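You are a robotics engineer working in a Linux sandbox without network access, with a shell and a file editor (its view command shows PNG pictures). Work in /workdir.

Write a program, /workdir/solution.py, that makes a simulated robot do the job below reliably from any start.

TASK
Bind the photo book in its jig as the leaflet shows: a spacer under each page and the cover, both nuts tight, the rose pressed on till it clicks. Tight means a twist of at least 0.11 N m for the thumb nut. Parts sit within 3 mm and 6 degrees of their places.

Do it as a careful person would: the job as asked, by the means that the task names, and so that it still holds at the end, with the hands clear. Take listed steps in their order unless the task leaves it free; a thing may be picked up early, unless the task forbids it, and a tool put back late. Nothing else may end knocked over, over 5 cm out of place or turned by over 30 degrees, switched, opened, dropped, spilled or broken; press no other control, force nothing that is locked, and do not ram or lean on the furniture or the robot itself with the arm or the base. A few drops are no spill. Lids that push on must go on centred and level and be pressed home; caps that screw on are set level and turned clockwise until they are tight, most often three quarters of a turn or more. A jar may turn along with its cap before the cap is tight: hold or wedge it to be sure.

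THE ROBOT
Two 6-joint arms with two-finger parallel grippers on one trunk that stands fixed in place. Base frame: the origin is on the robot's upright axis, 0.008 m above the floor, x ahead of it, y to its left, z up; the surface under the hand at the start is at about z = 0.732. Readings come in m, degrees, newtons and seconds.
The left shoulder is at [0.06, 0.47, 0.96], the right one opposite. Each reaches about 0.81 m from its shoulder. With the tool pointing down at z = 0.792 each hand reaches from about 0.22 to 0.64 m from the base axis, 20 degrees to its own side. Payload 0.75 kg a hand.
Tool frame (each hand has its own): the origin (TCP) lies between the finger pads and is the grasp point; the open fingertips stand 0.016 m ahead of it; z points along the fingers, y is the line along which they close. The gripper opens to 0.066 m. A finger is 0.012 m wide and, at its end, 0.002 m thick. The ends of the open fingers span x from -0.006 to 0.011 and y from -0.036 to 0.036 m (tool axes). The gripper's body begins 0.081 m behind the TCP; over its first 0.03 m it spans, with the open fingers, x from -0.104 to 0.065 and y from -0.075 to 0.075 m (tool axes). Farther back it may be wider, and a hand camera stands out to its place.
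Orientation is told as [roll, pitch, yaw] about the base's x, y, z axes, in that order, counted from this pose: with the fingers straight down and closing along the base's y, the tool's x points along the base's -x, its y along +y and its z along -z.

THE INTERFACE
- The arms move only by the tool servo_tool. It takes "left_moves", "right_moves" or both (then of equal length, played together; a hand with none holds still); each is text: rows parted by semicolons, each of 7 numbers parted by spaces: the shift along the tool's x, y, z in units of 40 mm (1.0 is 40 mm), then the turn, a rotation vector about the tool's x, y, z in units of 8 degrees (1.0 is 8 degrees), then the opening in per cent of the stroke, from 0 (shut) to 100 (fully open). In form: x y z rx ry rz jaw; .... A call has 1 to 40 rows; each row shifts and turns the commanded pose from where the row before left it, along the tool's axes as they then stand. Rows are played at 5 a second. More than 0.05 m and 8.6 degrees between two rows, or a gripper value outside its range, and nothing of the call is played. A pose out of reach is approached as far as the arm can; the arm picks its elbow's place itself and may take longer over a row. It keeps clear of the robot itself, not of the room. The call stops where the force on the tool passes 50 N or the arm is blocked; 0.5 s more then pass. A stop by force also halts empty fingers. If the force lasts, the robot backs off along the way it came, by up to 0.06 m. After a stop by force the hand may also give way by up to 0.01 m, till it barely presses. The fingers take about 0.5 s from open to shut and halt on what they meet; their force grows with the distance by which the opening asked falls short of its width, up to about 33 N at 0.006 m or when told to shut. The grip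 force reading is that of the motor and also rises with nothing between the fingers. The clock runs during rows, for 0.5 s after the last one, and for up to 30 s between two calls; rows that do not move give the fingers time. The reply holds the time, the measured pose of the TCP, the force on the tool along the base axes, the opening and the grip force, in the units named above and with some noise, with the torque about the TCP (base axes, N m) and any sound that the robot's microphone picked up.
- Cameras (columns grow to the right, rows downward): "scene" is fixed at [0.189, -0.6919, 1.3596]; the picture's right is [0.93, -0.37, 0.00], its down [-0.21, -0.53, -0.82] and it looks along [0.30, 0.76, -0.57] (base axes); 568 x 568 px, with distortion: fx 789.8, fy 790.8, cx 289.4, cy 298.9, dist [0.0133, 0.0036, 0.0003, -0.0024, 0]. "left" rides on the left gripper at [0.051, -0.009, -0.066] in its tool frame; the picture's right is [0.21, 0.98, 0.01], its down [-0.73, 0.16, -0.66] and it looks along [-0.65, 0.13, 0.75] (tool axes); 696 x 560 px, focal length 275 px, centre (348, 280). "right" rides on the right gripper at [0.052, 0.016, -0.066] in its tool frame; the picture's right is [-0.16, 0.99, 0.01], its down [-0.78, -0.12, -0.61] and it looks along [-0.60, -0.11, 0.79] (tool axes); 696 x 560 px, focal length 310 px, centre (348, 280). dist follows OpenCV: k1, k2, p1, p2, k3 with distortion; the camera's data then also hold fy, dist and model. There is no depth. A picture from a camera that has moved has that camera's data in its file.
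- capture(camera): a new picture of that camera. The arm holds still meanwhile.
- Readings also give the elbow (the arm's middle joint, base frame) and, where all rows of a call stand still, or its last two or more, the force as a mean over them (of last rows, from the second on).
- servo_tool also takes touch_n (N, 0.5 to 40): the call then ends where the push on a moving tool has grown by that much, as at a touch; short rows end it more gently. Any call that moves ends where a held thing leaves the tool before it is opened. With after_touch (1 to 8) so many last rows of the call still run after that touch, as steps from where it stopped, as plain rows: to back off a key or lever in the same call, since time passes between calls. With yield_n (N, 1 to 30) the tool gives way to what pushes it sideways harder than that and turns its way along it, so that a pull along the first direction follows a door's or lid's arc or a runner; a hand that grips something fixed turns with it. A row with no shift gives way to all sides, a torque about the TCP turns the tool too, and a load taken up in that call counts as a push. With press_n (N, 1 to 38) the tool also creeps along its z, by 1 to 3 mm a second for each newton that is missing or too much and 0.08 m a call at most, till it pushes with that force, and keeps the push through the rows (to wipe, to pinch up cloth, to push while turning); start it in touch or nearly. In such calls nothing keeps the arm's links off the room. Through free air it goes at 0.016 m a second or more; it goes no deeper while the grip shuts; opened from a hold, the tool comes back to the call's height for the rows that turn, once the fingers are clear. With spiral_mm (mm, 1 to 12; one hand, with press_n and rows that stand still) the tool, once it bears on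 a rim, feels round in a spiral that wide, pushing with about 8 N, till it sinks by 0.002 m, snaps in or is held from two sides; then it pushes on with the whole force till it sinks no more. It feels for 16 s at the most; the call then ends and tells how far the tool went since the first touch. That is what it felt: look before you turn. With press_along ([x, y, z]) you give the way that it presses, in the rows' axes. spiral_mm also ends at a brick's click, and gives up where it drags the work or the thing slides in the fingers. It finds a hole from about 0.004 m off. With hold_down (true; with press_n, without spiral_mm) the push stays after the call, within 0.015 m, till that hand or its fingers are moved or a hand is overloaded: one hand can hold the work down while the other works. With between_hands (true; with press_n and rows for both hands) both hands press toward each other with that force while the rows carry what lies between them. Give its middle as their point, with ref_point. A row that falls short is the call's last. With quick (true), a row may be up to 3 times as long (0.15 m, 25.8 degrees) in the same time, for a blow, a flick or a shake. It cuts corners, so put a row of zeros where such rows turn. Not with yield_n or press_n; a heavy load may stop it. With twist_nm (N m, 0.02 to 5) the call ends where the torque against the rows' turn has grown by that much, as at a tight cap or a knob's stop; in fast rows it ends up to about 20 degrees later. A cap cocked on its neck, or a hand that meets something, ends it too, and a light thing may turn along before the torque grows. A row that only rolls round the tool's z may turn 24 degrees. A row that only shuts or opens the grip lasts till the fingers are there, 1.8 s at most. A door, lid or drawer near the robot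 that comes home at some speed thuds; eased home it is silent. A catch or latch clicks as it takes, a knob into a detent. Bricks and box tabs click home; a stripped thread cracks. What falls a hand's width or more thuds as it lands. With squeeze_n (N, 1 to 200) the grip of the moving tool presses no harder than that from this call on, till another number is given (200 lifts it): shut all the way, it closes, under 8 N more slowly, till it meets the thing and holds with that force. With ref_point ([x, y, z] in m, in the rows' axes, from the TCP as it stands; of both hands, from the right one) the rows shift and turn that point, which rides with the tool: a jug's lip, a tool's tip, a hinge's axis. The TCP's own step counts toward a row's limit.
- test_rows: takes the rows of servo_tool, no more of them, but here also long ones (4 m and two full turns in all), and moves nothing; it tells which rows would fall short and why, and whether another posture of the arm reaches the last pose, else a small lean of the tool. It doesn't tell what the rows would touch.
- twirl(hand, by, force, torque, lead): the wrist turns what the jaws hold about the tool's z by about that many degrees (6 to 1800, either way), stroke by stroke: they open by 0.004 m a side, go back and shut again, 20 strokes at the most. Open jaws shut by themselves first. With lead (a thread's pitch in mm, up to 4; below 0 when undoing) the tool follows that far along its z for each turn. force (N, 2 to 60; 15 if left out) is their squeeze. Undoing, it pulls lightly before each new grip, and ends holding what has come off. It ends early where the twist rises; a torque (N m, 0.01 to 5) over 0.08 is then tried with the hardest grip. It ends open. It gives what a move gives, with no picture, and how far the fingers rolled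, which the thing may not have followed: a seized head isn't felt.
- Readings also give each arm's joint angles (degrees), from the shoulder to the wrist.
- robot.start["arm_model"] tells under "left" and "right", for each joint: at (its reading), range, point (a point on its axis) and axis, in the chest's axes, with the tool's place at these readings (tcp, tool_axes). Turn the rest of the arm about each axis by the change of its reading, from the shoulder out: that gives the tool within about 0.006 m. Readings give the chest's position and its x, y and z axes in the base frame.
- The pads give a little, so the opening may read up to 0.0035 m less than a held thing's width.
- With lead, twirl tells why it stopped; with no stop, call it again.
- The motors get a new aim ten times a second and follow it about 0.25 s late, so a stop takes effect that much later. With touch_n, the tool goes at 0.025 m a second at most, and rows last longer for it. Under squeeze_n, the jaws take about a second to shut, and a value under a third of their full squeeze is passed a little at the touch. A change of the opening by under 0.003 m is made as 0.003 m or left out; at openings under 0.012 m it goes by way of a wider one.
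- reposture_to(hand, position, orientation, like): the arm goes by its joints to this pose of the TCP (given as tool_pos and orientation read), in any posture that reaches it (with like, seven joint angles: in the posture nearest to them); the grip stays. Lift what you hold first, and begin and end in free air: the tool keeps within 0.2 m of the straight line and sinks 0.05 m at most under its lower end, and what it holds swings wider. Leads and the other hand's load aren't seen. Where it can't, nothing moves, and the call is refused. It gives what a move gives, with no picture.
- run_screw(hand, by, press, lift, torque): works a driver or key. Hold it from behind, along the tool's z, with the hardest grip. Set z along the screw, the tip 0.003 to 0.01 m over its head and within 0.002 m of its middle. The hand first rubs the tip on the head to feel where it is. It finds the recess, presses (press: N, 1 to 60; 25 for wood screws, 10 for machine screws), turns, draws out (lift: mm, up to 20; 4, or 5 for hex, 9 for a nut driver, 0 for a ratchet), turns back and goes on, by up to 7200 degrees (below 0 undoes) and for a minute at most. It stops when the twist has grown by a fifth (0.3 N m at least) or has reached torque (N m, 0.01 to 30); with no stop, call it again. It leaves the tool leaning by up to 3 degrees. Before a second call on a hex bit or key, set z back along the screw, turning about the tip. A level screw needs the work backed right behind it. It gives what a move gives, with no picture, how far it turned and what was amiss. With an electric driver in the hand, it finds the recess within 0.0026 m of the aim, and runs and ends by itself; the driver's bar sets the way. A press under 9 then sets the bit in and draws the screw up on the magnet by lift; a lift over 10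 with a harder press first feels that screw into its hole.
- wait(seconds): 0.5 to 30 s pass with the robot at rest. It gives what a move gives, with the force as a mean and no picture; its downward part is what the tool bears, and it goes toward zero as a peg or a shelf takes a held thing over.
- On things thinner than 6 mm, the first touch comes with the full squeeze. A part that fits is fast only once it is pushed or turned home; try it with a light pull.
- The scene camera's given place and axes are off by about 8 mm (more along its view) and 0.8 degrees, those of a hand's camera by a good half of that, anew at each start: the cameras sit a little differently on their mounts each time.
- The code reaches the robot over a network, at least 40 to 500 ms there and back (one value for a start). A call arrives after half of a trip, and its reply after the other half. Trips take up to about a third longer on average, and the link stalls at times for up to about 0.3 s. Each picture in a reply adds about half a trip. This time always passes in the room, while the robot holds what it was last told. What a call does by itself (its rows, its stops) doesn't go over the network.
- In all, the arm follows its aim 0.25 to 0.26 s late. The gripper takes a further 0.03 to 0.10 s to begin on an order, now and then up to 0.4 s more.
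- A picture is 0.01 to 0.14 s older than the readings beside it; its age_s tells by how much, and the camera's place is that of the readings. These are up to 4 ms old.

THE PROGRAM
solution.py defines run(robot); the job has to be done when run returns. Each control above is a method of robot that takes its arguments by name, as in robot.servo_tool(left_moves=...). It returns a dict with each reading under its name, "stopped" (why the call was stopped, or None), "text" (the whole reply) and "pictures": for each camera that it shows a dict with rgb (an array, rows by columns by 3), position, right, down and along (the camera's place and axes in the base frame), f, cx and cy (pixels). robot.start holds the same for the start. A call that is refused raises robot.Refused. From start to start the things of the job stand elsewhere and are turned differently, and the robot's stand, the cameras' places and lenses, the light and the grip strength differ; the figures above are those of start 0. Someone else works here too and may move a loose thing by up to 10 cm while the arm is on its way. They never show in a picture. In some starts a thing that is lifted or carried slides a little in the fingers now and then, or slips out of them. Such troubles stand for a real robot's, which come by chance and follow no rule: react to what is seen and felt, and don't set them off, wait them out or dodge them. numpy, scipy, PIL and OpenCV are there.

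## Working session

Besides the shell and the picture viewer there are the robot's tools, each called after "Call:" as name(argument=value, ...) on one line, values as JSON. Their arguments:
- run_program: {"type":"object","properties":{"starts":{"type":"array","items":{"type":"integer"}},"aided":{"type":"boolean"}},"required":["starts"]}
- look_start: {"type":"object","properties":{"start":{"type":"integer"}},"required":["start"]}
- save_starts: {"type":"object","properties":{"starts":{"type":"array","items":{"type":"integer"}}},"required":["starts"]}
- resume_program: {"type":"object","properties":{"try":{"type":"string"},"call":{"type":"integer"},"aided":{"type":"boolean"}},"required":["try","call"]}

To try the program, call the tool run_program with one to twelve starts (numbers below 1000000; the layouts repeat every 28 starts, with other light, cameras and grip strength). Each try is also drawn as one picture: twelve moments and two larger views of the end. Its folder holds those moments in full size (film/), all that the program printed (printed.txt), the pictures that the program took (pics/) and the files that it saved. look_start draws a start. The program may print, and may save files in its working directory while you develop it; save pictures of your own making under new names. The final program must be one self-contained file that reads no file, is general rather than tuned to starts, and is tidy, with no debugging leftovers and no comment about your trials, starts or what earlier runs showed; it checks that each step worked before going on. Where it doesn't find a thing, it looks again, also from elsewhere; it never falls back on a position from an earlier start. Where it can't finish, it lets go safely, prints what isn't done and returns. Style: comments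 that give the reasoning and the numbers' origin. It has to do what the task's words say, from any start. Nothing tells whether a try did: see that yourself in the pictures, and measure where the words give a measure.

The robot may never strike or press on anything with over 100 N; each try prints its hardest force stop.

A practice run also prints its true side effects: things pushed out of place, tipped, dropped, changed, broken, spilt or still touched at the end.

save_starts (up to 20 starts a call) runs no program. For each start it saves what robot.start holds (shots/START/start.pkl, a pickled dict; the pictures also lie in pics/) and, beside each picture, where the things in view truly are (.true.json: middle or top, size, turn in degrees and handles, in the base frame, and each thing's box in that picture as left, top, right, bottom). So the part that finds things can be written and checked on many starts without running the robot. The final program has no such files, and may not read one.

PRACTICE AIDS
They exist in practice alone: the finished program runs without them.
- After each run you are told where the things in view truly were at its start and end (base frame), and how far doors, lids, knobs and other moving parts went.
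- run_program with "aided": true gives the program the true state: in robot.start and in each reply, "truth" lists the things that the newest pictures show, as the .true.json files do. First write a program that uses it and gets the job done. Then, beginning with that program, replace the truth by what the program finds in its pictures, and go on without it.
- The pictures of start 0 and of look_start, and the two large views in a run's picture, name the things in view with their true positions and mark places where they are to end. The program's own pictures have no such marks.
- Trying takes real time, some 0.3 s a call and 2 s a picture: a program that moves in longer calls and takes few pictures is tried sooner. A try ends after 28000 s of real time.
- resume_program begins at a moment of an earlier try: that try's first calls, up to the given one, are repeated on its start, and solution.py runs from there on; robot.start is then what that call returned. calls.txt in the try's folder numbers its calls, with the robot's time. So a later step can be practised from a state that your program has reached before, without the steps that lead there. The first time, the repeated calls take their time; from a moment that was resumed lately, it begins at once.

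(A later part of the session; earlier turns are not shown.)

```bash
cd /workdir && cat src/a_kin.py src/b_view.py src/c_fit.py
```

```text
"""Binds the photo book: five spacers, four pages, the cover, two nuts and the rose.

The holes are only about a millimetre wider than the posts, while the arms' readings are
off by millimetres and degrees. So the program first looks round with both hand cameras and
works out, from the pictures alone, the joints' zero errors and the cameras' true mounts.
From then on every part is measured by fitting its edges to close pictures: on its rest, in
the fingers, and again on the book.

Lengths are in metres and angles in radians unless a name or a comment says otherwise.
A pose is a 4 x 4 matrix.
"""
from itertools import permutations

import cv2
import numpy as np
from scipy import fft, ndimage, sparse
from scipy.spatial import ConvexHull
from scipy.spatial.transform import Rotation

MM = 0.001
DEG = np.pi / 180
UP = np.array([0.0, 0.0, 1.0])


class Trouble(Exception):
    """A step did not work; the caller looks again and tries anew."""


# ------------------------------------------------------------------------------- poses

def rot(vector):
    return cv2.Rodrigues(np.asarray(vector, float))[0]


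def rx(a):
    return rot([a, 0, 0])


def ry(a):
    return rot([0, a, 0])


def rz(a):
    return rot([0, 0, a])


def turn_of(R):
    return Rotation.from_matrix(R).as_rotvec()


def pose(p=(0, 0, 0), R=np.eye(3)):
    T = np.eye(4)
    T[:3, :3], T[:3, 3] = R, p
    return T


def inv(T):
    return pose(-T[:3, 3] @ T[:3, :3], T[:3, :3].T)


def put(T, points):
    """Points of T's own frame, told in the frame that T is told in."""
    return np.asarray(points) @ T[:3, :3].T + T[:3, 3]


def nudged(T, step):
    """T shifted by step[:3] and turned about its own origin by step[3:6]."""
    return pose(T[:3, 3] + step[:3], rot(step[3:6]) @ T[:3, :3])


def gap(A, B):
    """The step that takes pose A to pose B."""
    return np.r_[B[:3, 3] - A[:3, 3], turn_of(B[:3, :3] @ A[:3, :3].T)]


def raised(T, height):
    return pose(UP * height) @ T


def heading(T):
    return np.arctan2(T[1, 0], T[0, 0])


def lean(T):
    return np.arccos(np.clip(T[2, 2], -1, 1))


def levelled(T):
    return pose(T[:3, 3], rz(heading(T)))


def wrap(angle):
    return (angle + np.pi) % (2 * np.pi) - np.pi


def norm(v):
    return np.linalg.norm(v, axis=-1)


# -------------------------------------------------------------------------- kinematics

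class Chain:
    """One arm: waist, shoulder, elbow and a wrist whose three axes meet in a point."""

    KINK = np.arctan2(0.06, 0.30)       # the upper arm's bend, as arm_model's points show it
    FLANGE = ry(90 * DEG)

    def __init__(self, start, side):
        model = start["arm_model"][side]
        chest = pose(start["chest position"], np.array(start["chest axes"]).T)
        points = put(chest, model["point"])
        self.first = chest @ pose(model["tcp"], rot(turn_of(np.array(model["tool_axes"]).T)))
        self.shoulder = points[1]
        self.upper = norm(points[3] - points[1])
        self.fore = norm(points[5] - points[3])
        self.hand = norm(self.first[:3, 3] - points[5])
        self.given_mount = inv(self.first) @ given_pose(start["pictures"][side])
        # Six joint zero errors, the camera mount's error, the sag of shoulder, elbow and
        # wrist under the arm's own weight, and a shift of the whole arm.
        self.errors = np.zeros(18)

    def links(self, q):
        """A point on each joint's axis, the axes, and the tool's pose."""
        waist = rz(q[0])
        elbow = self.shoulder + (waist @ ry(q[1] + self.KINK))[:, 2] * self.upper
        fore = waist @ ry(q[1] + q[2] - 90 * DEG) @ rx(q[3])
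        wrist = elbow + fore[:, 0] * self.fore
        R = fore @ ry(q[4]) @ rx(q[5]) @ self.FLANGE
        points = np.array([self.shoulder, self.shoulder, elbow, wrist, wrist, wrist])
        axes = np.array([UP, waist[:, 1], waist[:, 1], fore[:, 0], fore[:, 1], R[:, 2]])
        return points, axes, pose(wrist + R[:, 2] * self.hand, R)

    def forward(self, q):
        return self.links(q)[2]

    def jacobian(self, q):
        points, axes, T = self.links(q)
        return np.c_[np.cross(axes, T[:3, 3] - points), axes].T

    def backward(self, T):
        """Joint angles (elbow up, wrist bent down) for a tool pose, or for an array of them.

        A pose beyond reach gives a stretched elbow, which is outside the ranges in use.
        """
        w = T[..., :3, 3] - T[..., :3, 2] * self.hand - self.shoulder
        c = np.clip((norm(w) ** 2 - self.upper ** 2 - self.fore ** 2) / (2 * self.upper * self.fore), -1, 1)
        bend = np.arccos(c)
        q0 = np.arctan2(w[..., 1], w[..., 0])
        q1 = (np.arctan2(norm(w[..., :2]), w[..., 2]) - self.KINK
              - np.arctan2(self.fore * np.sin(bend), self.upper + self.fore * c))
        q2 = bend + self.KINK
        fore = Rotation.from_euler("ZY", np.stack([q0, q1 + q2 - 90 * DEG], -1).reshape(-1, 2))
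        M = fore.inv().as_matrix().reshape(w.shape + (3,)) @ T[..., :3, :3] @ self.FLANGE.T
        return np.stack([q0, q1, q2, np.arctan2(M[..., 1, 0], -M[..., 2, 0]),
                         np.arccos(np.clip(M[..., 0, 0], -1, 1)), np.arctan2(M[..., 0, 1], M[..., 0, 2])], -1)

    def misreading(self, q, errors):
        """True joint angles less those read: zero errors, and sag by the hand's lever."""
        points, axes, T = self.links(q)
        arm = T[:3, 3] - T[:3, 2] * self.hand / 2 - points
        lever = arm[:, 0] * axes[:, 1] - arm[:, 1] * axes[:, 0]
        return errors[:6] + lever * errors[[12, 12, 13, 14, 14, 14]]

    def tool(self, q, errors=None):
        """Where the tool truly is when the joints read q."""
        errors = self.errors if errors is None else errors
        return pose(errors[15:]) @ self.forward(q + self.misreading(q, errors))

    def mount(self, errors=None):
        return nudged(self.given_mount, (self.errors if errors is None else errors)[6:12])

    def camera(self, q, errors=None):
        return self.tool(q, errors) @ self.mount(errors)

    def reading(self, T, like=None):
        """What the joints read when the tool truly is at T. Many poses share the sag of posture like."""
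        q = self.backward(pose(-self.errors[15:]) @ T)
        return q - self.misreading(q - self.errors[:6] if like is None else like, self.errors)


# ---------------------------------------------------------------------------- pictures

def given_pose(picture):
    axes = np.c_[picture["right"], picture["down"], picture["along"]]
    return pose(picture["position"], rot(turn_of(axes)))


# One finger in the tool's frame, its pad at y = 0 (mm, traced from pictures of the hand).
FINGER = np.array([[-2, 0, 16.5], [7.8, 0, 16.5], [-2, 2.6, 16.5], [7.8, 2.6, 16.5],
                   [-41, 10, -85], [21, 6, -45], [-41, 48, -85], [22, 29, -45], [19, 22, -26]]) * MM


class View:
    """A hand camera's picture, with the joint angles that it was taken at."""

    def __init__(self, chain, picture, opening):
        self.chain, self.opening = chain, opening
        self.f = picture["f"]
        self.centre = np.array([picture["cx"], picture["cy"]]) - 0.5
        self.rgb = np.ascontiguousarray(picture["rgb"], np.uint8)
        if "dist" in picture:
            K = np.array([[self.f, 0, self.centre[0]], [0, self.f, self.centre[1]], [0, 0, 1]])
            lens = K.copy()
            lens[1, 1] = picture["fy"]
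            self.rgb = cv2.undistort(self.rgb, lens, np.array(picture["dist"], float), None, K)
        self.q = chain.backward(given_pose(picture) @ inv(chain.given_mount))
        self.place()

    def place(self, slip=np.zeros(6)):
        """Works out the camera's pose, and the pixels that the fingers leave free."""
        self.T = nudged(self.chain.camera(self.q), slip)
        self.tool = self.T @ inv(self.chain.mount())
        self.free = np.ones(self.rgb.shape[:2], np.uint8)
        for side in (1, -1):
            self.hide(put(self.tool, (FINGER + [0, self.opening / 2, 0]) * [1, side, 1]))
        self.field = edge_field(self.rgb, self.free, 1.5)

    def hide(self, corners):
        """Leaves out the pixels that a convex body covers."""
        points = put(inv(self.T), corners)
        pixels = points[:, :2] / np.maximum(points[:, 2:], 2 * MM) * self.f + self.centre
        hull = cv2.convexHull(pixels.round().astype(np.int32))
        cv2.fillConvexPoly(self.free, hull, 0)
        cv2.polylines(self.free, [hull], True, 0, 5)

    def pixels(self, points):
        p = put(inv(self.T), points)
        depth = p[..., 2:]
        return np.where(depth > 5 * MM, p[..., :2] / np.maximum(depth, MM) * self.f + self.centre, -99)

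    def sees(self, pixels):
        return sample(self.free, pixels, cv2.INTER_NEAREST) > 0


def sample(image, pixels, how=cv2.INTER_LINEAR):
    grid = pixels if pixels.ndim == 3 else pixels[None]
    values = cv2.remap(image, grid.astype(np.float32), None, how)
    return values if pixels.ndim == 3 else values[0]


def level_grid(low, high, step, z):
    """Points of a level plane; the first index runs along x, the second along y."""
    x, y = np.meshgrid(np.arange(low[0], high[0], step), np.arange(low[1], high[1], step), indexing="ij")
    return np.stack([x, y, np.full_like(x, z)], -1)


# ------------------------------------------------------------------------- calibration

TABLE_GUESS = 0.732                     # the task's figure; good to a centimetre or two
BENCH = np.array([0.12, -0.48]), np.array([0.74, 0.44])     # what lies between the arms


def shared_points(views):
    """Marks on the table that two pictures share: (picture, pixel) twice, and a rough place.

    The pictures are first laid flat on the table by the readings, so that a mark looks the
    same from every side and lies within a few centimetres of its partner.
    """
    step = 0.7 * MM
    grid = level_grid(*BENCH, step, TABLE_GUESS + 0.015)
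    sift, found = cv2.SIFT_create(900, contrastThreshold=0.02), []
    for view in views:
        pixels = view.pixels(grid)
        sight = view.T[:3, 3] - grid
        usable = view.sees(pixels) & (sight[..., 2] > 0.5 * norm(sight))
        flat = sample(cv2.cvtColor(view.rgb, cv2.COLOR_RGB2GRAY), pixels)
        marks = sift.detect(flat, cv2.erode(usable.astype(np.uint8), np.ones((11, 11))))
        marks = list({m.pt: m for m in marks if m.size < 16}.values())
        for mark in marks:
            mark.angle = 0
        marks, looks = sift.compute(flat, marks)
        found.append((grid[0, 0] + step * np.reshape([(m.pt[1], m.pt[0], 0) for m in marks], (-1, 3)), looks))
    which, pixels, places = [], [], []
    for i, (here, looks) in enumerate(found):
        for j, (there, others) in enumerate(found[:i]):
            if min(len(here), len(there)) < 10:
                continue
            near = (norm(here[:, None] - there) < 0.07).astype(np.uint8)
            pairs = np.reshape([(m[0].queryIdx, m[0].trainIdx)
                                for m in cv2.BFMatcher().knnMatch(looks, others, 2, near)
                                if len(m) == 2 and m[0].distance < 0.7 * m[1].distance], (-1, 2))
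            if len(pairs) < 10:
                continue
            agree = cv2.findHomography(here[pairs[:, 0], :2] / MM, there[pairs[:, 1], :2] / MM, cv2.RANSAC, 5)[1]
            if agree.sum() < 10:
                continue
            for a, b in pairs[agree.ravel() > 0]:
                which.append((i, j))
                pixels.append((views[i].pixels(here[a]), views[j].pixels(there[b])))
                places.append((here[a] + there[b]) / 2)
    return np.array(which), np.array(pixels), np.array(places)


def calibrate(chains, views):
    """Bundle adjustment over both arms' errors. Returns the marks' places."""
    which, pixels, X = shared_points(views)
    if len(X) < 200:
        raise Trouble("the pictures share too few marks to calibrate the arms")
    n, size = len(views), len(chains[0].errors)
    shared = size * len(chains)
    # Spreads: the task's figures for joints and mounts. Each picture may besides be a
    # little off by itself, being up to 0.14 s older than its readings.
    arm_spread = [1 * DEG] + [3 * DEG] * 5 + [8 * MM] * 3 + [0.4 * DEG] * 3 + [1 * DEG, 2 * DEG, 5 * DEG] + [3 * MM] * 3
    stiff = 1 / np.array(arm_spread * len(chains) + ([0.15 * MM] * 3 + [0.04 * DEG] * 3) * n) ** 2
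    x = np.r_[np.concatenate([c.errors for c in chains]), np.zeros(6 * n)]
    focal = np.array([v.f for v in views])[which][..., None]
    rays = (pixels - np.array([v.centre for v in views])[which]) / focal
    for blur in (30, 20, 10, 6, 4, 2, 2, 1, 1, 0.5, 0.5, 0.3, 0.3, 0.3, 0.3, 0.3):
        cameras, D = [], np.c_[np.zeros((6 * n, shared)), np.eye(6 * n)]
        for i, view in enumerate(views):
            at = size * chains.index(view.chain)
            errors = x[at:at + size]
            T = view.chain.camera(view.q, errors)
            for k, e in enumerate(np.eye(size) * 1e-5):
                D[6 * i:6 * i + 6, at + k] = gap(T, view.chain.camera(view.q, errors + e)) / 1e-5
            cameras.append(nudged(T, x[shared + 6 * i:]))
        C = np.array(cameras)[which]
        d = X[:, None] - C[..., :3, 3]
        Y = np.einsum("nki,nkij->nkj", d, C[..., :3, :3])
        depth = np.maximum(Y[..., 2:], 0.02)
        miss = (Y[..., :2] / depth - rays) * focal
        P = np.concatenate([np.broadcast_to(np.eye(2), (len(X), 2, 2, 2)), -(Y[..., :2] / depth)[..., None]], -1)
        error = norm(miss.reshape(-1, 4))
        weight = (1 / np.hypot(1, error / blur) / 0.3)[:, None, None]       # marks are good to 0.3 px
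        JX = (P * (focal / depth * weight)[..., None]) @ C[..., :3, :3].swapaxes(-1, -2)
        JC = np.zeros((len(X), 4, 12))
        for k in (0, 1):
            JC[:, 2 * k:2 * k + 2, 6 * k:6 * k + 6] = np.concatenate([-JX[:, k], np.cross(JX[:, k], d[:, k, None])], -1)
        JX, r = JX.reshape(-1, 4, 3), (miss * weight).reshape(-1, 4, 1)
        # Each mark's place is eliminated on its own, which leaves a small dense system.
        solve_x = np.linalg.inv(JX.swapaxes(1, 2) @ JX + np.eye(3)) @ JX.swapaxes(1, 2)
        rest = np.eye(4) - JX @ solve_x
        columns = np.repeat((6 * which[..., None] + np.arange(6)).reshape(-1, 1, 12), 4, 1)
        A = sparse.csr_matrix(((rest @ JC).ravel(), columns.ravel(), np.arange(4 * len(X) + 1) * 12),
                              shape=(4 * len(X), 6 * n))
        step = -np.linalg.solve(D.T @ (A.T @ A).toarray() @ D + np.diag(stiff),
                                D.T @ (A.T @ (rest @ r).ravel()) + stiff * x)
        X = X - (solve_x @ (r + JC @ (D @ step)[columns[:, 0], None]))[..., 0]
        x = x + step
    for k, chain in enumerate(chains):
        chain.errors = x[size * k:size * (k + 1)]
    for i, view in enumerate(views):
        view.place(x[shared + 6 * i:])
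    if np.median(error) > 0.6:
        raise Trouble("the pictures do not agree with any calibration of the arms")
    return X[error < 0.5]


# ------------------------------------------------------------- shapes and edge fitting

class Shape:
    """The edges of a part: upright boxes and cylinders, given in mm.

    A box is (x, y, half length, half width, bottom, top, shade), a cylinder is
    (x, y, radius, bottom, top, shade). Where bottom equals top it is only an outline.
    Shade is 1 for what is lighter than its surroundings, -1 for darker, 0 for either.
    """

    def __init__(self, boxes=(), cylinders=()):
        self.boxes, self.cylinders = list(boxes), list(cylinders)
        rows = []                       # point, tangent, outward, shade, > 0 on top and < 0 at the bottom
        for x, y, a, b, bottom, top, shade in boxes:
            for out, reach, half in (((1, 0), a, b), ((-1, 0), a, b), ((0, 1), b, a), ((0, -1), b, a)):
                for t in np.linspace(1 - half, half - 1, int(4 + half / 2.5)):
                    for z in {bottom, top}:
                        rows.append([x + out[0] * reach - out[1] * t, y + out[1] * reach + out[0] * t, z,
                                     -out[1], out[0], 0, *out, 0, shade, 2 * z - bottom - top])
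        for x, y, r, bottom, top, shade in cylinders:
            for a in np.linspace(0, 2 * np.pi, int(12 + 2.5 * r), endpoint=False):
                c, s = np.cos(a), np.sin(a)
                for z in {bottom, top}:
                    rows.append([x + r * c, y + r * s, z, -s, c, 0, c, s, 0, shade, 2 * z - bottom - top])
        self.rows = np.array(rows, float)

    def edges(self, eye):
        """The rows that can be seen from eye (mm, in the part's frame)."""
        facing = np.sum((eye - self.rows[:, :3]) * self.rows[:, 6:9], 1) > 0
        rows = self.rows.copy()
        rows[facing & (rows[:, 10] > 0), 9] = 0         # beyond this edge lies the part's own side
        rows = [rows[facing | (rows[:, 10] >= 0)]]
        for x, y, r, bottom, top, shade in self.cylinders:
            away = np.hypot(eye[0] - x, eye[1] - y)
            if top > bottom and away > 1.5 * r:
                for a in np.arctan2(eye[1] - y, eye[0] - x) + np.array([1, -1]) * np.arccos(r / away):
                    c, s = np.cos(a), np.sin(a)
                    rows.append([[x + r * c, y + r * s, z, 0, 0, 1, c, s, 0, shade, 0]
                                 for z in np.arange(bottom + 0.5, top, 2)])
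        return np.vstack(rows)

    def distance(self, points):
        """How far points (mm) are from the part; for one in it or under it, below 0."""
        solids = ([(x, y, a, b, 0, top) for x, y, a, b, _, top, _ in self.boxes]
                  + [(x, y, 0, 0, r, top) for x, y, r, _, top, _ in self.cylinders])
        found = []
        for x, y, a, b, r, top in solids:
            d = abs(points[..., :2] - [x, y]) - [a, b]
            beside, above = norm(np.maximum(d, 0)) + np.minimum(d.max(-1), 0) - r, points[..., 2] - top
            found.append(np.where(above > 0, np.hypot(np.maximum(beside, 0), above), beside))
        return np.min(found, 0)


def find_edges(view, shape, T, scale, reach):
    """Seeks the picture's edge across each edge point of the shape, up to reach (m) away.

    Gives the points, their normals in the picture, where along these the edges lie (px),
    how far that is from the shape (px), and how clear each edge is (0 to 1).
    """
    rows = shape.edges(put(inv(T), view.T[:3, 3]) / (MM * scale))
    at, ahead, out = (view.pixels(put(T, (rows[:, :3] + d) * MM * scale))
                      for d in (0, rows[:, 3:6] / 10, rows[:, 6:9] / 10))
    seen = view.sees(at)
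    rows, at, tangent, out = rows[seen], at[seen], (ahead - at)[seen], (out - at)[seen]
    if len(rows) == 0:
        return None
    tangent /= norm(tangent)[:, None] + 1e-9
    normal = tangent[:, ::-1] * [1, -1]
    normal *= np.where(np.sum(normal * out, 1) < 0, -1, 1)[:, None]
    span = max(1.5, reach * view.f / norm(view.T[:3, 3] - T[:3, 3]))
    steps = np.arange(-int(2 * span) - 3, int(2 * span) + 4) / 2
    line = at[:, None] + steps[:, None] * normal[:, None]
    profile = sum(sample(view.rgb, line + k * tangent[:, None]).astype(float) for k in (-1.5, -0.5, 0.5, 1.5)) / 4
    slope = profile[:, 2:] - profile[:, :-2]
    steep = norm(slope) / np.sqrt(3)
    # An edge between two dark things counts for more than the same step between light ones.
    strength = steep / np.sqrt((profile[:, 1:-1].mean(-1) + 15) / 128)
    peak = ((steep[:, 1:-1] >= steep[:, 2:]) & (steep[:, 1:-1] > steep[:, :-2])
            & (slope[:, 1:-1].sum(-1) * rows[:, 9:10] <= 0) & view.sees(line)[:, 2:-2])
    merit = peak * np.minimum(strength[:, 1:-1], 25) * np.exp(-(steps[2:-2] / span) ** 2)
    i, k = np.arange(len(rows)), merit.argmax(1) + 1
    a, b, c = steep[i, k - 1], steep[i, k], steep[i, k + 1]
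    off = steps[k + 1] + np.clip((a - c) / np.minimum(a - 2 * b + c, -1e-6) / 4, -0.25, 0.25)
    clear = np.clip((strength[i, k] - 2) / 5, 0, 1) * peak[i, k - 1]        # the grain is 1 to 2 levels
    return rows[:, :3] * MM, normal, np.sum(normal * at, 1) + off, off, clear


class Fit:
    """A shape's pose, refined until its edges lie on those of the pictures.

    spread tells how far the pose may be from its first guess, along and about the part's own
    axes, and in scale. quality is the share of the edge points in view that found an edge.
    """

    def __init__(self, views, shape, T, scale, spread, reaches=(4, 2.5, 1.5, 1, 0.7)):
        guess, first_scale = T, scale
        axes = np.eye(7)
        axes[:3, :3] = axes[3:6, 3:6] = T[:3, :3]
        prior = axes @ np.diag(1 / np.square(spread)) @ axes.T
        for reach in reaches:
            found = [(v, find_edges(v, shape, T, scale, reach * MM)) for v in views]
            for soften in (1, 0.5, 0.25):
                H, g = prior.copy(), prior @ np.r_[gap(guess, T), scale - first_scale]
                for view, edges in found:
                    if edges is None:
                        continue
                    points, normal, target, _, clear = edges
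                    arm = points @ T[:3, :3].T
                    p = put(inv(view.T), arm * scale + T[:3, 3])
                    flat = np.sum(normal * p[:, :2], 1) / p[:, 2]
                    miss = flat * view.f + normal @ view.centre - target
                    J = (np.c_[normal, -flat] * view.f / p[:, 2:]) @ view.T[:3, :3].T
                    J = np.c_[J, np.cross(arm * scale, J), np.sum(J * arm, 1)]
                    blur = np.maximum(0.5, soften * reach * MM * view.f / p[:, 2])
                    weight = clear / (1 + (miss / blur) ** 2) ** 2
                    H += (J.T * weight) @ J
                    g += (J.T * weight) @ miss
                step = -np.linalg.solve(H, g)
                T, scale = nudged(T, step), scale + step[6]
        self.T, self.scale = T, scale
        found = [find_edges(v, shape, T, scale, 0) for v in views]
        hits = np.concatenate([[0]] + [e[4] * np.exp(-(e[3] / 1.2) ** 4) for e in found if e is not None])
        self.seen = len(hits) / len(shape.rows)
        self.quality = hits.mean() * min(1, self.seen / 0.3)
```

```bash
cd /workdir && cat src/d_arm.py src/e_survey.py src/f_parts.py src/g_seek.py
```

```text
# ------------------------------------------------------------------------------ motion

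DOWN = np.diag([-1.0, 1.0, -1.0])       # the tool's axes at roll = pitch = yaw = 0
STROKE = 66 * MM
ROUNDING = np.array([0.03 * MM] * 3 + [0.03 * DEG] * 3)     # readings come in 0.1 mm and 0.1 degrees
# Joint ranges, a little inside arm_model's, and clear of the stretched elbow and wrist.
LOWEST = np.array([-150, -40, 24, -150, 12, -172]) * DEG
HIGHEST = np.array([150, 69, 150, 150, 122, 172]) * DEG
STEADY_ELBOW = 45 * DEG                 # any straighter, and the rows' scatter makes the hand bob by millimetres
ROLL_FRICTION = 0.035                   # N m that the wrist reads when it rolls freely

# The gripper's outermost points in the tool's frame: motor housing, rail and camera.
BODY = np.array([[x, y * s, z] for s in (1, -1) for x, y, z in (
    (-98, 21, -95), (-108, 21, -120), (-65, 21, -90), (-35, 75, -75), (20, 75, -75), (70, 28, -66))]) * MM
TIPS = np.array([[-1.7, 0, 16.2], [8.1, 0, 16.2]]) * MM     # the corners of a fingertip
BEAM_FRONT, BEAM_TOP = 0.18, 0.89       # the beam under the shoulders, as test_rows shows it


def tool_axes(yaw, tilt):
    """Fingers down, then leant about the line they close along; tilt > 0 raises the camera."""
    return rz(yaw) @ DOWN @ ry(tilt)


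def room(q):
    """How far a posture is from the nearest end of a joint's range; below 0 it is past it."""
    return np.minimum(q - LOWEST, HIGHEST - q).min(-1)


class Slack:
    """Kalman filter for the play between each joint's aim and its reading.

    Friction holds a soft joint still until its aim is some way off: (aim - reading) lies in
    a band, and at the band's edge while the joint turns. At the shoulder that band is worth
    2 cm of height. A motor's torque tells where in the band its joint stands. The state is
    the bands' middles, their half widths, the chance error of the pose last commanded, and
    the places in the bands where the torques read zero, six numbers each.
    """

    # Figures of this type of arm, from sweeping each joint to and fro.
    SCATTER = np.array([0.44 * MM] * 3 + [0.18 * DEG] * 3)          # its repeatability
    HALF = np.array([0.16, 0.88, 0.38, 0.14, 0.2, 0.14]) * DEG
    SOFT = np.array([0, 0.27, 0.35, 1.2, 0.64, 0]) * DEG            # per N m
    TORQUE_DOUBT = np.array([9, 0.1, 0.06, 0.02, 0.045, 9]) * DEG   # waist and roll drown in noise

    def __init__(self):
        self.x = np.r_[np.zeros(6), self.HALF, np.zeros(12)]
        self.P = np.diag(np.r_[1.5 * self.HALF, 0.2 * self.HALF, self.SCATTER, 0.3 * self.HALF] ** 2)

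    def age(self, travel, kept):
        """The bands drift as the posture changes (rad); a move keeps a share of the chance error."""
        keep = np.r_[np.ones(12), kept, np.ones(6)]
        drift = np.r_[self.HALF * [0.1, 0.3, 0.3, 0.3, 0.5, 0.3], self.HALF * 0.05, np.zeros(6), self.HALF * 0.05]
        fresh = travel * drift ** 2 + (1 - keep ** 2) * np.tile(self.SCATTER, 4) ** 2
        self.x *= keep
        self.P = self.P * np.outer(keep, keep) + np.diag(fresh)

    def learn(self, lag, ways, torques, to_joints):
        """ways is 1 or -1 for each joint that was last dragged forward or back, else 0."""
        one, none = np.eye(6), np.zeros((6, 6))
        rounding = (to_joints * ROUNDING) @ (to_joints * ROUNDING).T
        self.weigh(np.c_[one, none, to_joints, one], lag - self.SOFT * torques, rounding + np.diag(self.TORQUE_DOUBT ** 2))
        place = (lag - self.x[:6] - to_joints @ self.x[12:18]) / self.x[6:12]
        ways = np.where(abs(place) > 1, np.sign(place), ways)
        used = (ways * place > 0.6) | ((ways != 0) & (self.SOFT == 0))
        doubt = rounding + np.diag((0.3 * np.minimum(self.HALF, 0.3 * DEG)) ** 2)
        self.weigh(np.c_[one, np.diag(ways), to_joints, none][used], lag[used], doubt[used][:, used])
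        self.x[6:12] = np.maximum(self.x[6:12], 0.4 * self.HALF)

    def weigh(self, H, measured, doubt):
        S = H @ self.P @ H.T + doubt
        gain = np.linalg.solve(S, H @ self.P).T
        self.x += gain @ (measured - H @ self.x)
        self.P -= gain @ S @ gain.T


class Arm:
    """Moves one arm so that its readings, not its commands, arrive where they should."""

    def __init__(self, robot, side):
        self.robot, self.side = robot, side
        self.sign = 1 if side == "left" else -1
        self.chain = Chain(robot.start, side)
        self.slack, self.dice, self.heard = Slack(), np.random.default_rng(0), ""
        self.read(robot.start)
        self.command, self.jaw = self.chain.forward(self.q), self.opening
        self.leaflet = np.array([-1, 0, 0, 1.0])        # its plane, once that has been seen

    def read(self, reply):
        axes = Rotation.from_euler("xyz", reply[self.side + "_orientation"], degrees=True).as_matrix()
        self.q = self.chain.backward(pose(reply[self.side + "_tool_pos"], axes @ DOWN))
        self.opening = reply[self.side + "_opening"]
        self.heard += str(reply.get("heard", ""))
        self.reply = reply
        if "heard" in reply: log('  HEARD',reply['heard'],reply['t']) #DBG

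    @property
    def T(self):
        return self.chain.tool(self.q)

    @property
    def aim(self):
        return self.chain.backward(self.command)

    def torques(self):
        """The motors' torques. The torque reading sums up the wrist's; the force then gives the rest."""
        J = self.chain.jacobian(self.q)
        force = -np.array(self.reply[self.side + "_contact_force"])
        wrist = -np.linalg.solve(J[3:, 3:], self.reply[self.side + "_torque"])
        return J.T @ np.r_[force, np.linalg.solve(J[3:, 3:].T, wrist - J[:3, 3:].T @ force)]

    def twist(self):
        """The torque against a clockwise turn about the vertical, from the roll joint, whose friction is least."""
        return (self.torques()[5] - ROLL_FRICTION) / np.linalg.solve(self.chain.jacobian(self.q)[3:, 3:], -UP)[2]

    def play(self, poses):
        """Sends commanded poses as rows, which the robot takes to 0.1 mm and 0.01 degrees."""
        rows = []
        for T in poses:
            step = gap(self.command, T)
            for left in range(1 + int(max(norm(step[:3]) / (44 * MM), norm(step[3:]) / (8 * DEG))), 0, -1):
                move = inv(self.command) @ T
                shift = np.round(move[:3, 3] / left / MM, 1)
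                turn = np.round(turn_of(move[:3, :3]) / left / DEG, 2)
                self.command = self.command @ pose(shift * MM, rot(turn * DEG))
                numbers = [*shift / 40, *turn / 8, np.clip(100 * self.jaw / STROKE, 0, 100)]
                rows.append(" ".join(f"{n:.5f}" for n in numbers))
        for first in range(0, len(rows), 40):
            moves = {self.side + "_moves": ";".join(rows[first:first + 40])}
            self.read(self.robot.servo_tool(**moves))
            CALLS[0]+=1 #DBG
            if self.reply["stopped"] or "out of reach" in self.reply["text"]:
                self.command = self.chain.forward(self.q)       # the robot starts anew from here
                raise Trouble(f"the {self.side} arm stopped short: {self.reply['stopped'] or 'out of reach'}")

    def follow(self, path, learn=True, force=0):
        """Leads the readings along a path of postures, each aim ahead by its joint's play.

        With a force it bears down meanwhile. Each joint gets just its share of that, or the
        hand would slide outward.
        """
        # Every row scatters anew, which shakes a slow joint ahead by about that scatter.
        to_joints = np.linalg.inv(self.chain.jacobian(path[-1]))
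        shaken = np.minimum(norm(to_joints * Slack.SCATTER), 0.6 * self.slack.x[6:12])
        middle, half = self.slack.x[:6], self.slack.x[6:12] - shaken
        first, last, lag, ways, poses = self.q, self.q, middle, np.zeros(6), []
        for q in path:
            turning = abs(q - last) > 0.05 * DEG
            ways = np.where(turning, np.sign(q - last), ways)
            lag = np.where(turning, middle + ways * half, lag)
            last = np.where(turning, q, last)
            poses.append(self.chain.forward(q + lag - force * Slack.SOFT * self.chain.jacobian(q)[2]))
        self.slack.age(norm((last - first)[:3]) + norm((last - first)[3:]) / 4, np.zeros(6))
        self.play(poses + poses[-1:])
        if learn:
            self.slack.learn(self.aim - self.q, ways * (Slack.SOFT > 0), self.torques(), to_joints)

    def posture(self, T):
        q = self.chain.reading(T)
        if room(q) < -1 * DEG:
            raise Trouble(f"a pose is out of the {self.side} arm's reach")
        return q

    def travel(self, T):
        """Goes a long way to a true pose, turning about the vertical so that a held part stays level."""
        here, q = self.T, self.posture(T)
        R = T[:3, :3] @ here[:3, :3].T
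        unwound = (q - self.q) @ [1, 0, 0, -0.5, 0, -1]     # the way round that the wrist's range allows
        yaw = unwound + wrap(np.arctan2(R[1, 0] - R[0, 1], R[0, 0] + R[1, 1]) - unwound)
        step = np.r_[T[:3, 3] - here[:3, 3], turn_of(rz(-yaw) @ R)]
        home = ([0.25, 0.35 * self.sign, 0] - (here[:3, 3] + T[:3, 3]) / 2) * [1, 1, 0]
        # The way bows toward the arm's own corner until it is in reach and clear of the walls.
        for bow in np.arange(0, 1.05, 0.1):
            rows = max((norm(step[:3]) + 2 * bow * norm(home)) / (25 * MM), np.max(abs(q - self.q)) / (5 * DEG))
            poses = [nudged(nudged(here, s * step), np.r_[bow * np.sin(np.pi * s) * home, UP * s * yaw]) for s in eased(rows)]
            path = np.array([self.chain.reading(P) for P in poses])
            margins = [(room(path) / DEG, 0), (self.from_walls(np.array(poses)) / (4 * MM), 6)]
            if all(m.min() > min(m[0], m[-1], enough) - 0.5 for m, enough in margins):
                break
        self.follow(path)

    def from_walls(self, T):
        """How far the gripper is from the leaflet and from the robot's own beam, for one pose or many."""
        points = np.r_[BODY, TIPS] @ T[..., :3, :3].swapaxes(-1, -2) + T[..., None, :3, 3]
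        beam = np.maximum(points[..., 0] - BEAM_FRONT, points[..., 2] - BEAM_TOP)
        return np.minimum(beam, points @ self.leaflet[:3] + self.leaflet[3]).min(-1)

    def glide(self, T, learn=True):
        """Goes straight to a true pose, to a millimetre or two."""
        here, step = self.T, gap(self.T, T)
        shares = eased(max(norm(step[:3]) / (8 * MM), norm(step[3:]) / (4 * DEG)))
        self.follow([self.posture(nudged(here, s * step)) for s in shares], learn)

    def nudge(self, T, learn=True):
        """One small correction toward a true pose.

        It only shifts the command, since a turn would add its own scatter. Shifts are tried
        on many likely versions of the joints' play, and the one that does best is sent.
        """
        J = self.chain.jacobian(self.q)
        to_joints, wanted = np.linalg.inv(J), gap(self.T, T)
        self.slack.age(0.01, np.repeat([0.45, 0.995], 3))
        x = self.dice.multivariate_normal(np.zeros(24), self.slack.P, 40, check_valid="ignore")
        x = self.slack.x + np.r_[x, -x]
        pull = self.aim - self.q - x[:, :6] - x[:, 12:18] @ to_joints.T
        weights = np.array([1, 1, 0.4, 15 * MM, 15 * MM, 35 * MM])     # a turn counts by its lever
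        best = self.dice.normal(size=(20, 3)) * [4 * MM, 4 * MM, 10 * MM] + wanted[:3]
        for _ in range(6):
            shifts = self.dice.multivariate_normal(best.mean(0), 2 * np.cov(best.T), 250, check_valid="ignore")
            drive = pull + (shifts @ to_joints[:, :3].T)[:, None]
            moved = drive - np.clip(drive, -x[:, 6:12], x[:, 6:12])
            best = shifts[np.argsort(np.sum(((moved @ J.T - wanted) * weights) ** 2, (1, 2)))[:20]]
        before = self.q
        self.play([nudged(self.command, np.r_[best[0], 0, 0, 0])] * 2)
        if learn:
            dragged = abs(self.q - before) > 0.02 * DEG + 4.5 * norm(to_joints * ROUNDING)
            self.slack.learn(self.aim - self.q, np.sign(self.q - before) * dragged, self.torques(), to_joints)

    def home_in(self, T, within, points=((0, 0, 0),), tries=12, height=1.5 * MM):
        """Nudges until these points of the tool's frame are that near their places, seen from above."""
        for count in range(tries + 1):
            miss = put(self.T, points) - put(T, points)
            if norm(miss[:, :2]).max() < within and abs(miss[:, 2].mean()) < height:
                log('      home',count,gap(T,self.T)/U) #DBG
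                return True
            if count % 4 == 1 and norm(gap(self.T, T)[3:]) > 0.9 * DEG:
                self.glide(T)
            elif count < tries:
                self.nudge(T)
        log('      nohome',gap(T,self.T)/U) #DBG
        return False

    def bear_down(self, q, force):
        """Pushes straight down at posture q, with at least that force."""
        torques = -force * self.chain.jacobian(q)[2]
        lag = self.slack.x[:6] + np.clip(torques / 0.2, -1, 1) * self.slack.x[6:12] + Slack.SOFT * torques
        self.play([self.chain.forward(q + lag)] * 2)

    def set_jaw(self, width):
        self.jaw = min(width, STROKE)
        self.play([self.command])

    def look(self):
        reply = self.robot.capture(camera=self.side)
        self.heard += str(reply.get("heard", ""))
        CALLS[0]+=1 #DBG
        return View(self.chain, reply["pictures"][self.side], self.opening)


def eased(rows):
    """Shares of a move, from above 0 to 1, that begin and end slowly so that nothing swings over."""
    return (1 - np.cos(np.linspace(0, np.pi, 6 + int(rows))[1:])) / 2


# ------------------------------------------------------------------------------ survey

# Looks for the calibration: the spot looked at (x, and y toward the arm's own side), the
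# hand's yaw and tilt in degrees, and the camera's height. They turn every wrist joint widely,
# which tells the errors apart, and together they cover the bench.
LOOKS = [(0.42, 0.05, 20, 5, 0.32), (0.45, 0.18, -10, 10, 0.28), (0.45, 0.05, -50, 25, 0.20),
         (0.50, 0.10, -105, 25, 0.26), (0.36, 0.05, -90, 5, 0.18), (0.33, 0.20, 20, 25, 0.26),
         (0.42, 0.05, 50, 0, 0.18), (0.42, 0.15, 100, 25, 0.20), (0.35, 0.05, 150, 5, 0.20),
         (0.50, 0.15, 170, 25, 0.24)]


def park(arm):
    rest = pose([0.3, 0.45 * arm.sign, 1.0], DOWN)
    if norm(gap(arm.T, rest)[:3]) > 0.05:
        arm.travel(rest)


def look_at(arm, x, y, yaw, tilt, height, farthest=0.47):
    """A picture of a spot from above. The hand stays short of x = farthest, where the leaflet may stand."""
    R = tool_axes(-arm.sign * yaw * DEG, tilt * DEG)
    sight = R @ [-0.3, 0, 1]
    p = [x, y, TABLE_GUESS + 0.01] + sight * height / sight[2] - R @ arm.chain.given_mount[:3, 3]
    p[0] = np.clip(p[0], 0.2, farthest)
    inward = ([0.25, 0.35 * arm.sign, 0] - p) * [1, 1, 0]
    poses = [pose(p + share * inward, R) for share in np.arange(0, 1, 0.03)]
    arm.travel(max(poses, key=lambda T: min(room(arm.chain.reading(T)), 5 * DEG)))
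    return arm.look()


def survey(arms, dice):
    """Pictures of the whole bench, from slightly different places each time."""
    views = []
    for arm, other in (arms, arms[::-1]):
        park(other)
        arm.jaw, (dx, dy) = STROKE, dice.uniform(-0.01, 0.01, 2)
        views += [look_at(arm, x + dx, (y + dy) * arm.sign, *rest) for x, y, *rest in LOOKS]
    return views


# ------------------------------------------------------------------------------- parts

# The kit's nominal sizes in mm, measured from close pictures; its true scale is fitted.
# A flat part's frame lies in its top face, x along its length, y toward its holes.
HOLE_X, HOLE_Y, POST_TOP = 36, 20, 44.2
PEG_Y, PEG_HEIGHT = -8.05, 5
PETALS, PETALS_Z = 11.4, -4.5           # from any side the blossom looks as large as a disc of this radius
SIDES = (1, -1)
BOARD = (0, 0, 55, 29, -3, 0, 0)
PHOTO_FRAME = [(0, -10, 45, 15, 0, 4, 0)] + [(21.7 * s, -10, 19.05, 10.9, 4.05, 4.05, 1) for s in SIDES]
HOLES = [(HOLE_X * s, HOLE_Y, 2.9, 0, 0, 0) for s in SIDES]
POSTS = [(HOLE_X * s, HOLE_Y, r, low, top, 0) for s in SIDES for r, low, top in ((2.5, 0, 41), (1.5, POST_TOP, POST_TOP))]
SHAPES = {
    "page": Shape([BOARD] + PHOTO_FRAME, HOLES),
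    "back": Shape([BOARD] + PHOTO_FRAME, POSTS),
    "cover": Shape([BOARD] + [(33.1 * s, -9.35, 15.4, 13.8, 0, 0, -1) for s in SIDES]
                   + [(x * s, -9.4, 6.35, 11.8, 0, 0, 1) for s in SIDES for x in (25.95, 40.2)], HOLES),
    "spacer": Shape([(0, 0, 55, 8, -4, 0, -1)], [(HOLE_X * s, 0, 3, 0, 0, 0) for s in SIDES]),
    "nut": Shape([], [(0, 0, 9.35, -12, 0, 0), (0, 0, 2.55, 0, 0, 0)]),
    "rose": Shape([], [(0, 0, PETALS, PETALS_Z, PETALS_Z, -1)]),
}
JIG = Shape([(55 * s, 28 * t, 14, 14, -3, 2.8, 0) for s in SIDES for t in SIDES])
WIDTH = {"page": 58, "cover": 58, "spacer": 16, "nut": 18.7, "rose": 20.6}
THICKNESS = {"page": 3, "cover": 3, "spacer": 4, "nut": 12, "rose": 16}
ROUND = {"nut": 3.9, "rose": 1.7}       # how far short of their seats these stay when merely set on
HUES = {"pink": 342, "blue": 211, "yellow": 41, "green": 133}       # of the pages' frames, in degrees


class Part:
    """A part and where it was last seen. A page goes by its colour, any other part by its kind."""

    def __init__(self, name, T):
        self.name, self.kind, self.T = name, kind_of(name), T
        self.lost, self.mishaps = False, 0


def kind_of(name):
    return "page" if name in HUES else name




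# ----------------------------------------------------------------------------- seeking

def edge_field(rgb, usable, blur):
    """Each pixel's edge as a complex number: twice the normal's angle, and a length that
    nears 1 for any clear edge. Exposure and colour cast then hardly matter, and prints
    such as dots cancel out along a line."""
    image = np.sqrt(rgb.astype(np.float32) + 10)
    slope = cv2.Sobel(image, -1, 1, 0) + 1j * cv2.Sobel(image, -1, 0, 1)
    field = (slope ** 2).sum(-1) / ((abs(slope) ** 2).sum(-1) + 10) * cv2.erode(usable, np.ones((3, 3)))
    return cv2.GaussianBlur(np.dstack([field.real, field.imag]).astype(np.float32), (0, 0), blur)


def level_edges(view, grid):
    """A picture's edges on a level grid of 2 mm, and which cells it shows."""
    pixels = view.pixels(grid)
    seen = view.sees(pixels) & (norm(view.T[:3, 3] - grid) < 2.2 * (view.T[2, 3] - grid[0, 0, 2]))
    smooth = cv2.GaussianBlur(view.rgb, (0, 0), 0.7 * MM * view.f / (view.T[2, 3] - grid[0, 0, 2]))
    field = edge_field(sample(smooth, pixels), seen.astype(np.uint8), 0.6)
    return field[..., 0] + 1j * field[..., 1], seen


def sightings(views, shape, scale, z, turns):
    """Level poses at height z where one picture by itself shows the shape, the best first."""
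    size, step, found = 256, 2 * MM, []
    rows, stencils = shape.rows[(shape.rows[:, 10] >= 0) & (shape.rows[:, 2] < 5)], []
    for turn in turns:
        points, out = rows[:, :3] @ rz(turn).T * scale * MM / step, rows[:, 6:9] @ rz(turn).T
        stencil = np.zeros((size, size), np.complex64)
        np.add.at(stencil, tuple(points[:, :2].round().astype(int).T), (out[:, 1] + 1j * out[:, 0]) ** 2 / len(rows))
        stencils.append(np.conj(fft.fft2(stencil)))
    stencils = np.array(stencils)
    for view in views:
        low = view.T[:2, 3] - size * step / 2
        grid = level_grid(low, low + (size - 0.5) * step, step, z)
        match = fft.ifft2(fft.fft2(level_edges(view, grid)[0]) * stencils).real
        best = match.max(0) * np.all((grid[..., :2] > BENCH[0]) & (grid[..., :2] < BENCH[1]), -1)
        for i, j in np.argwhere((best == ndimage.maximum_filter(best, 9)) & (best > 0.25)):
            found.append((best[i, j], view.T[:3, 3], pose(grid[i, j], rz(turns[match[:, i, j].argmax()]))))
    return sorted(found, key=lambda f: -f[0])


def settle(views, shape, T, scale, spread, ray):
    """Random search near T for the pose that suits all pictures; a Fit can finish from there.

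    spread is along and about the part's axes; ray is a further doubt, along a line of sight.
    """
    dice = np.random.default_rng(0)
    steps = dice.normal(size=(400, 6)) * spread
    steps[:, :3] += dice.normal(size=(400, 1)) * (ray @ T[:3, :3])
    outlines = [shape.edges(put(inv(T), v.T[:3, 3]) / MM)[::1 + len(shape.rows) // 80] for v in views]
    for _ in range(9):
        R = T[:3, :3] @ Rotation.from_rotvec(steps[:, 3:]).as_matrix()
        score = np.zeros(len(steps))
        for view, rows in zip(views, outlines):
            at, ahead = (view.pixels((rows[:, :3] + d) @ R.swapaxes(1, 2) * scale * MM + put(T, steps[:, None, :3]))
                         for d in (0, rows[:, 3:6]))
            normal = (ahead - at) @ [1j, -1]
            normal /= abs(normal) + 1e-9
            score += ((sample(view.field, at) @ [1, -1j]) * normal ** 2).real.mean(1)
        best = steps[np.argsort(-score)[:25]]
        jitter = dice.multivariate_normal(np.zeros(6), 0.6 * np.cov(best.T), 175, check_valid="ignore")
        steps = np.r_[best, np.tile(best, (7, 1)) + jitter]
    return T @ pose(best[0, :3], rot(best[0, 3:]))


def nearest(views, T, count=8):
    """The pictures that show a place best."""
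    showing = [v for v in views if v.sees(v.pixels(T[None, :3, 3]))[0]]
    return sorted(showing, key=lambda v: norm(v.T[:3, 3] - T[:3, 3]))[:count]


def tint(views, kind, T, scale):
    """Hue (degrees), saturation and value of a part's top. A page's blank photos serve as white."""
    ring = np.array([rz(a)[:, 0] for a in range(12)]) * 6
    rim = np.array([[x, y, 4] for x in range(-40, 41, 10) for y in (-23, 3)])
    colours = []
    for view in views:
        pixels = view.pixels(put(T, (rim if kind == "page" else ring) * MM * scale))
        whites = view.pixels(put(T, np.r_[ring + [22, -10, 4], ring + [-22, -10, 4]] * MM * scale))
        if view.sees(pixels).any() and (kind != "page" or view.sees(whites).any()):
            white = np.median(sample(view.rgb, whites)[view.sees(whites)], 0) if kind == "page" else 255
            colours.append(np.median(sample(view.rgb, pixels)[view.sees(pixels)], 0) / (white + 1))
    return cv2.cvtColor(np.float32([[np.median(colours or [np.zeros(3)], 0)]]), cv2.COLOR_RGB2HSV)[0, 0]


def name_by_colour(kind, hue, saturation, value):
    """The name of a part with this shape and colour, or None if the kit has no such part."""
    if kind == "page":
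        return min(HUES, key=lambda name: abs(wrap((HUES[name] - hue) * DEG)))
    crimson = abs(wrap((hue + 10) * DEG)) < 25 * DEG and saturation > 0.55
    suits = {"cover": value > 0.4, "spacer": value < 0.55 and saturation < 0.45, "nut": not crimson, "rose": crimson}
    return kind if suits[kind] else None


def convinces(fit, kind, allowance=0):
    """Right fits reach 0.8 to 1 and wrong ones about 0.7; the rose's petals make a poor circle."""
    return fit.quality + allowance > (0.5 if kind == "rose" else 0.76)


def find(views, kind, scale, z, count, scale_doubt=1e-4):
    """Named fits of up to count parts of a kind that lie about at height z."""
    turns = [0] if kind in ROUND else np.arange(0, 180, 3) if kind == "spacer" else np.arange(0, 360, 4)
    roll = 30 if kind == "spacer" else 3            # a strip may lean on its long edge
    spread = np.array([3 * MM, 2 * MM, 2 * MM, roll * DEG, 4 * DEG, 2 * DEG])
    fits = []
    for _, eye, T in sightings(views, SHAPES[kind], scale, z, np.array(turns) * DEG)[:120]:
        ray = (T[:3, 3] - eye) / norm(T[:3, 3] - eye)
        near = nearest(views, T)
        if len(near) < 2 or any(norm(np.cross(f.T[:3, 3] - eye, ray)) < 8 * MM for f in fits):
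            continue
        T = settle(near, SHAPES[kind], T, scale, spread, ray * 7 * MM)
        fit = Fit(near, SHAPES[kind], T, scale, [5 * MM] * 3 + [6 * DEG] * 3 + [scale_doubt], (2, 1.5, 1, 0.7))
        fit.name = name_by_colour(kind, *tint(near, kind, fit.T, scale))
        if kind == "rose":
            fit.T = Blossom(near, levelled(fit.T), scale, 3 * spread).T
        if convinces(fit, kind) and fit.name and all(norm(f.T[:3, 3] - fit.T[:3, 3]) > 8 * MM for f in fits):
            fits.append(fit)
        if len(fits) == count:
            break
    return fits


class Blossom:
    """The rose's place near T, from the middle of its red patch: the petals' edges would mislead a Fit."""

    def __init__(self, views, T, scale, spread):
        step, radius, middle = 0.25 * MM, PETALS * MM * scale, put(T, UP * PETALS_Z * MM * scale)
        grid = put(T, level_grid([-0.025] * 2, [0.025] * 2, step, PETALS_Z * MM * scale))
        H, g, self.quality = T[:3, :3] @ np.diag((step / spread[:3]) ** 2) @ T[:3, :3].T, np.zeros(3), 0
        for view in views:
            pixels = view.pixels(grid)
            r, green, b = np.moveaxis(sample(view.rgb, pixels) + 8.0, -1, 0)
            seen = view.sees(pixels)
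            red = seen & (r > 1.6 * green) & (r > 1.5 * b) & (b > 0.7 * green)
            patches, count = ndimage.label(ndimage.binary_fill_holes(red))
            if count == 0:
                continue
            red = disc = patches == 1 + np.bincount(patches.ravel())[1:].argmax()
            for _ in range(30):         # what the fingers hide is taken to be as the disc has it
                centre = grid[red | (disc & ~seen)].mean(0)
                disc = norm(grid - centre) < radius
            agreement = (red & disc).sum() / (red | (disc & seen)).sum()
            if agreement > 0.7:
                sight = (centre - view.T[:3, 3]) / norm(centre - view.T[:3, 3])
                across = np.eye(3) - np.outer(sight, sight)
                H, g, self.quality = H + across, g + across @ (centre - middle), max(self.quality, agreement)
        self.T = pose(np.linalg.solve(H, g)) @ T


def refit(views, kind, T, scale, spread):
    """Fits a part near T; spread (mm and degrees, in its own axes) is how far off it is likely to be."""
    spread = np.array(spread) * np.repeat([MM, DEG], 3)
    if kind == "rose":
        return Blossom(views, T, scale, spread)
    fit = Fit(views, SHAPES[kind], T, scale, [*spread, 1e-4], (2, 1.5, 1, 0.7))
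    for wider in (1, 2.5):
        if fit.quality < 0.88:
            guess = settle(views, SHAPES[kind], T, scale, wider * spread, np.zeros(3))
            other = Fit(views, SHAPES[kind], guess, scale, [*spread, 1e-4], (2, 1.5, 1, 0.7))
            fit = other if other.quality > fit.quality + 0.04 else fit
    return fit
```

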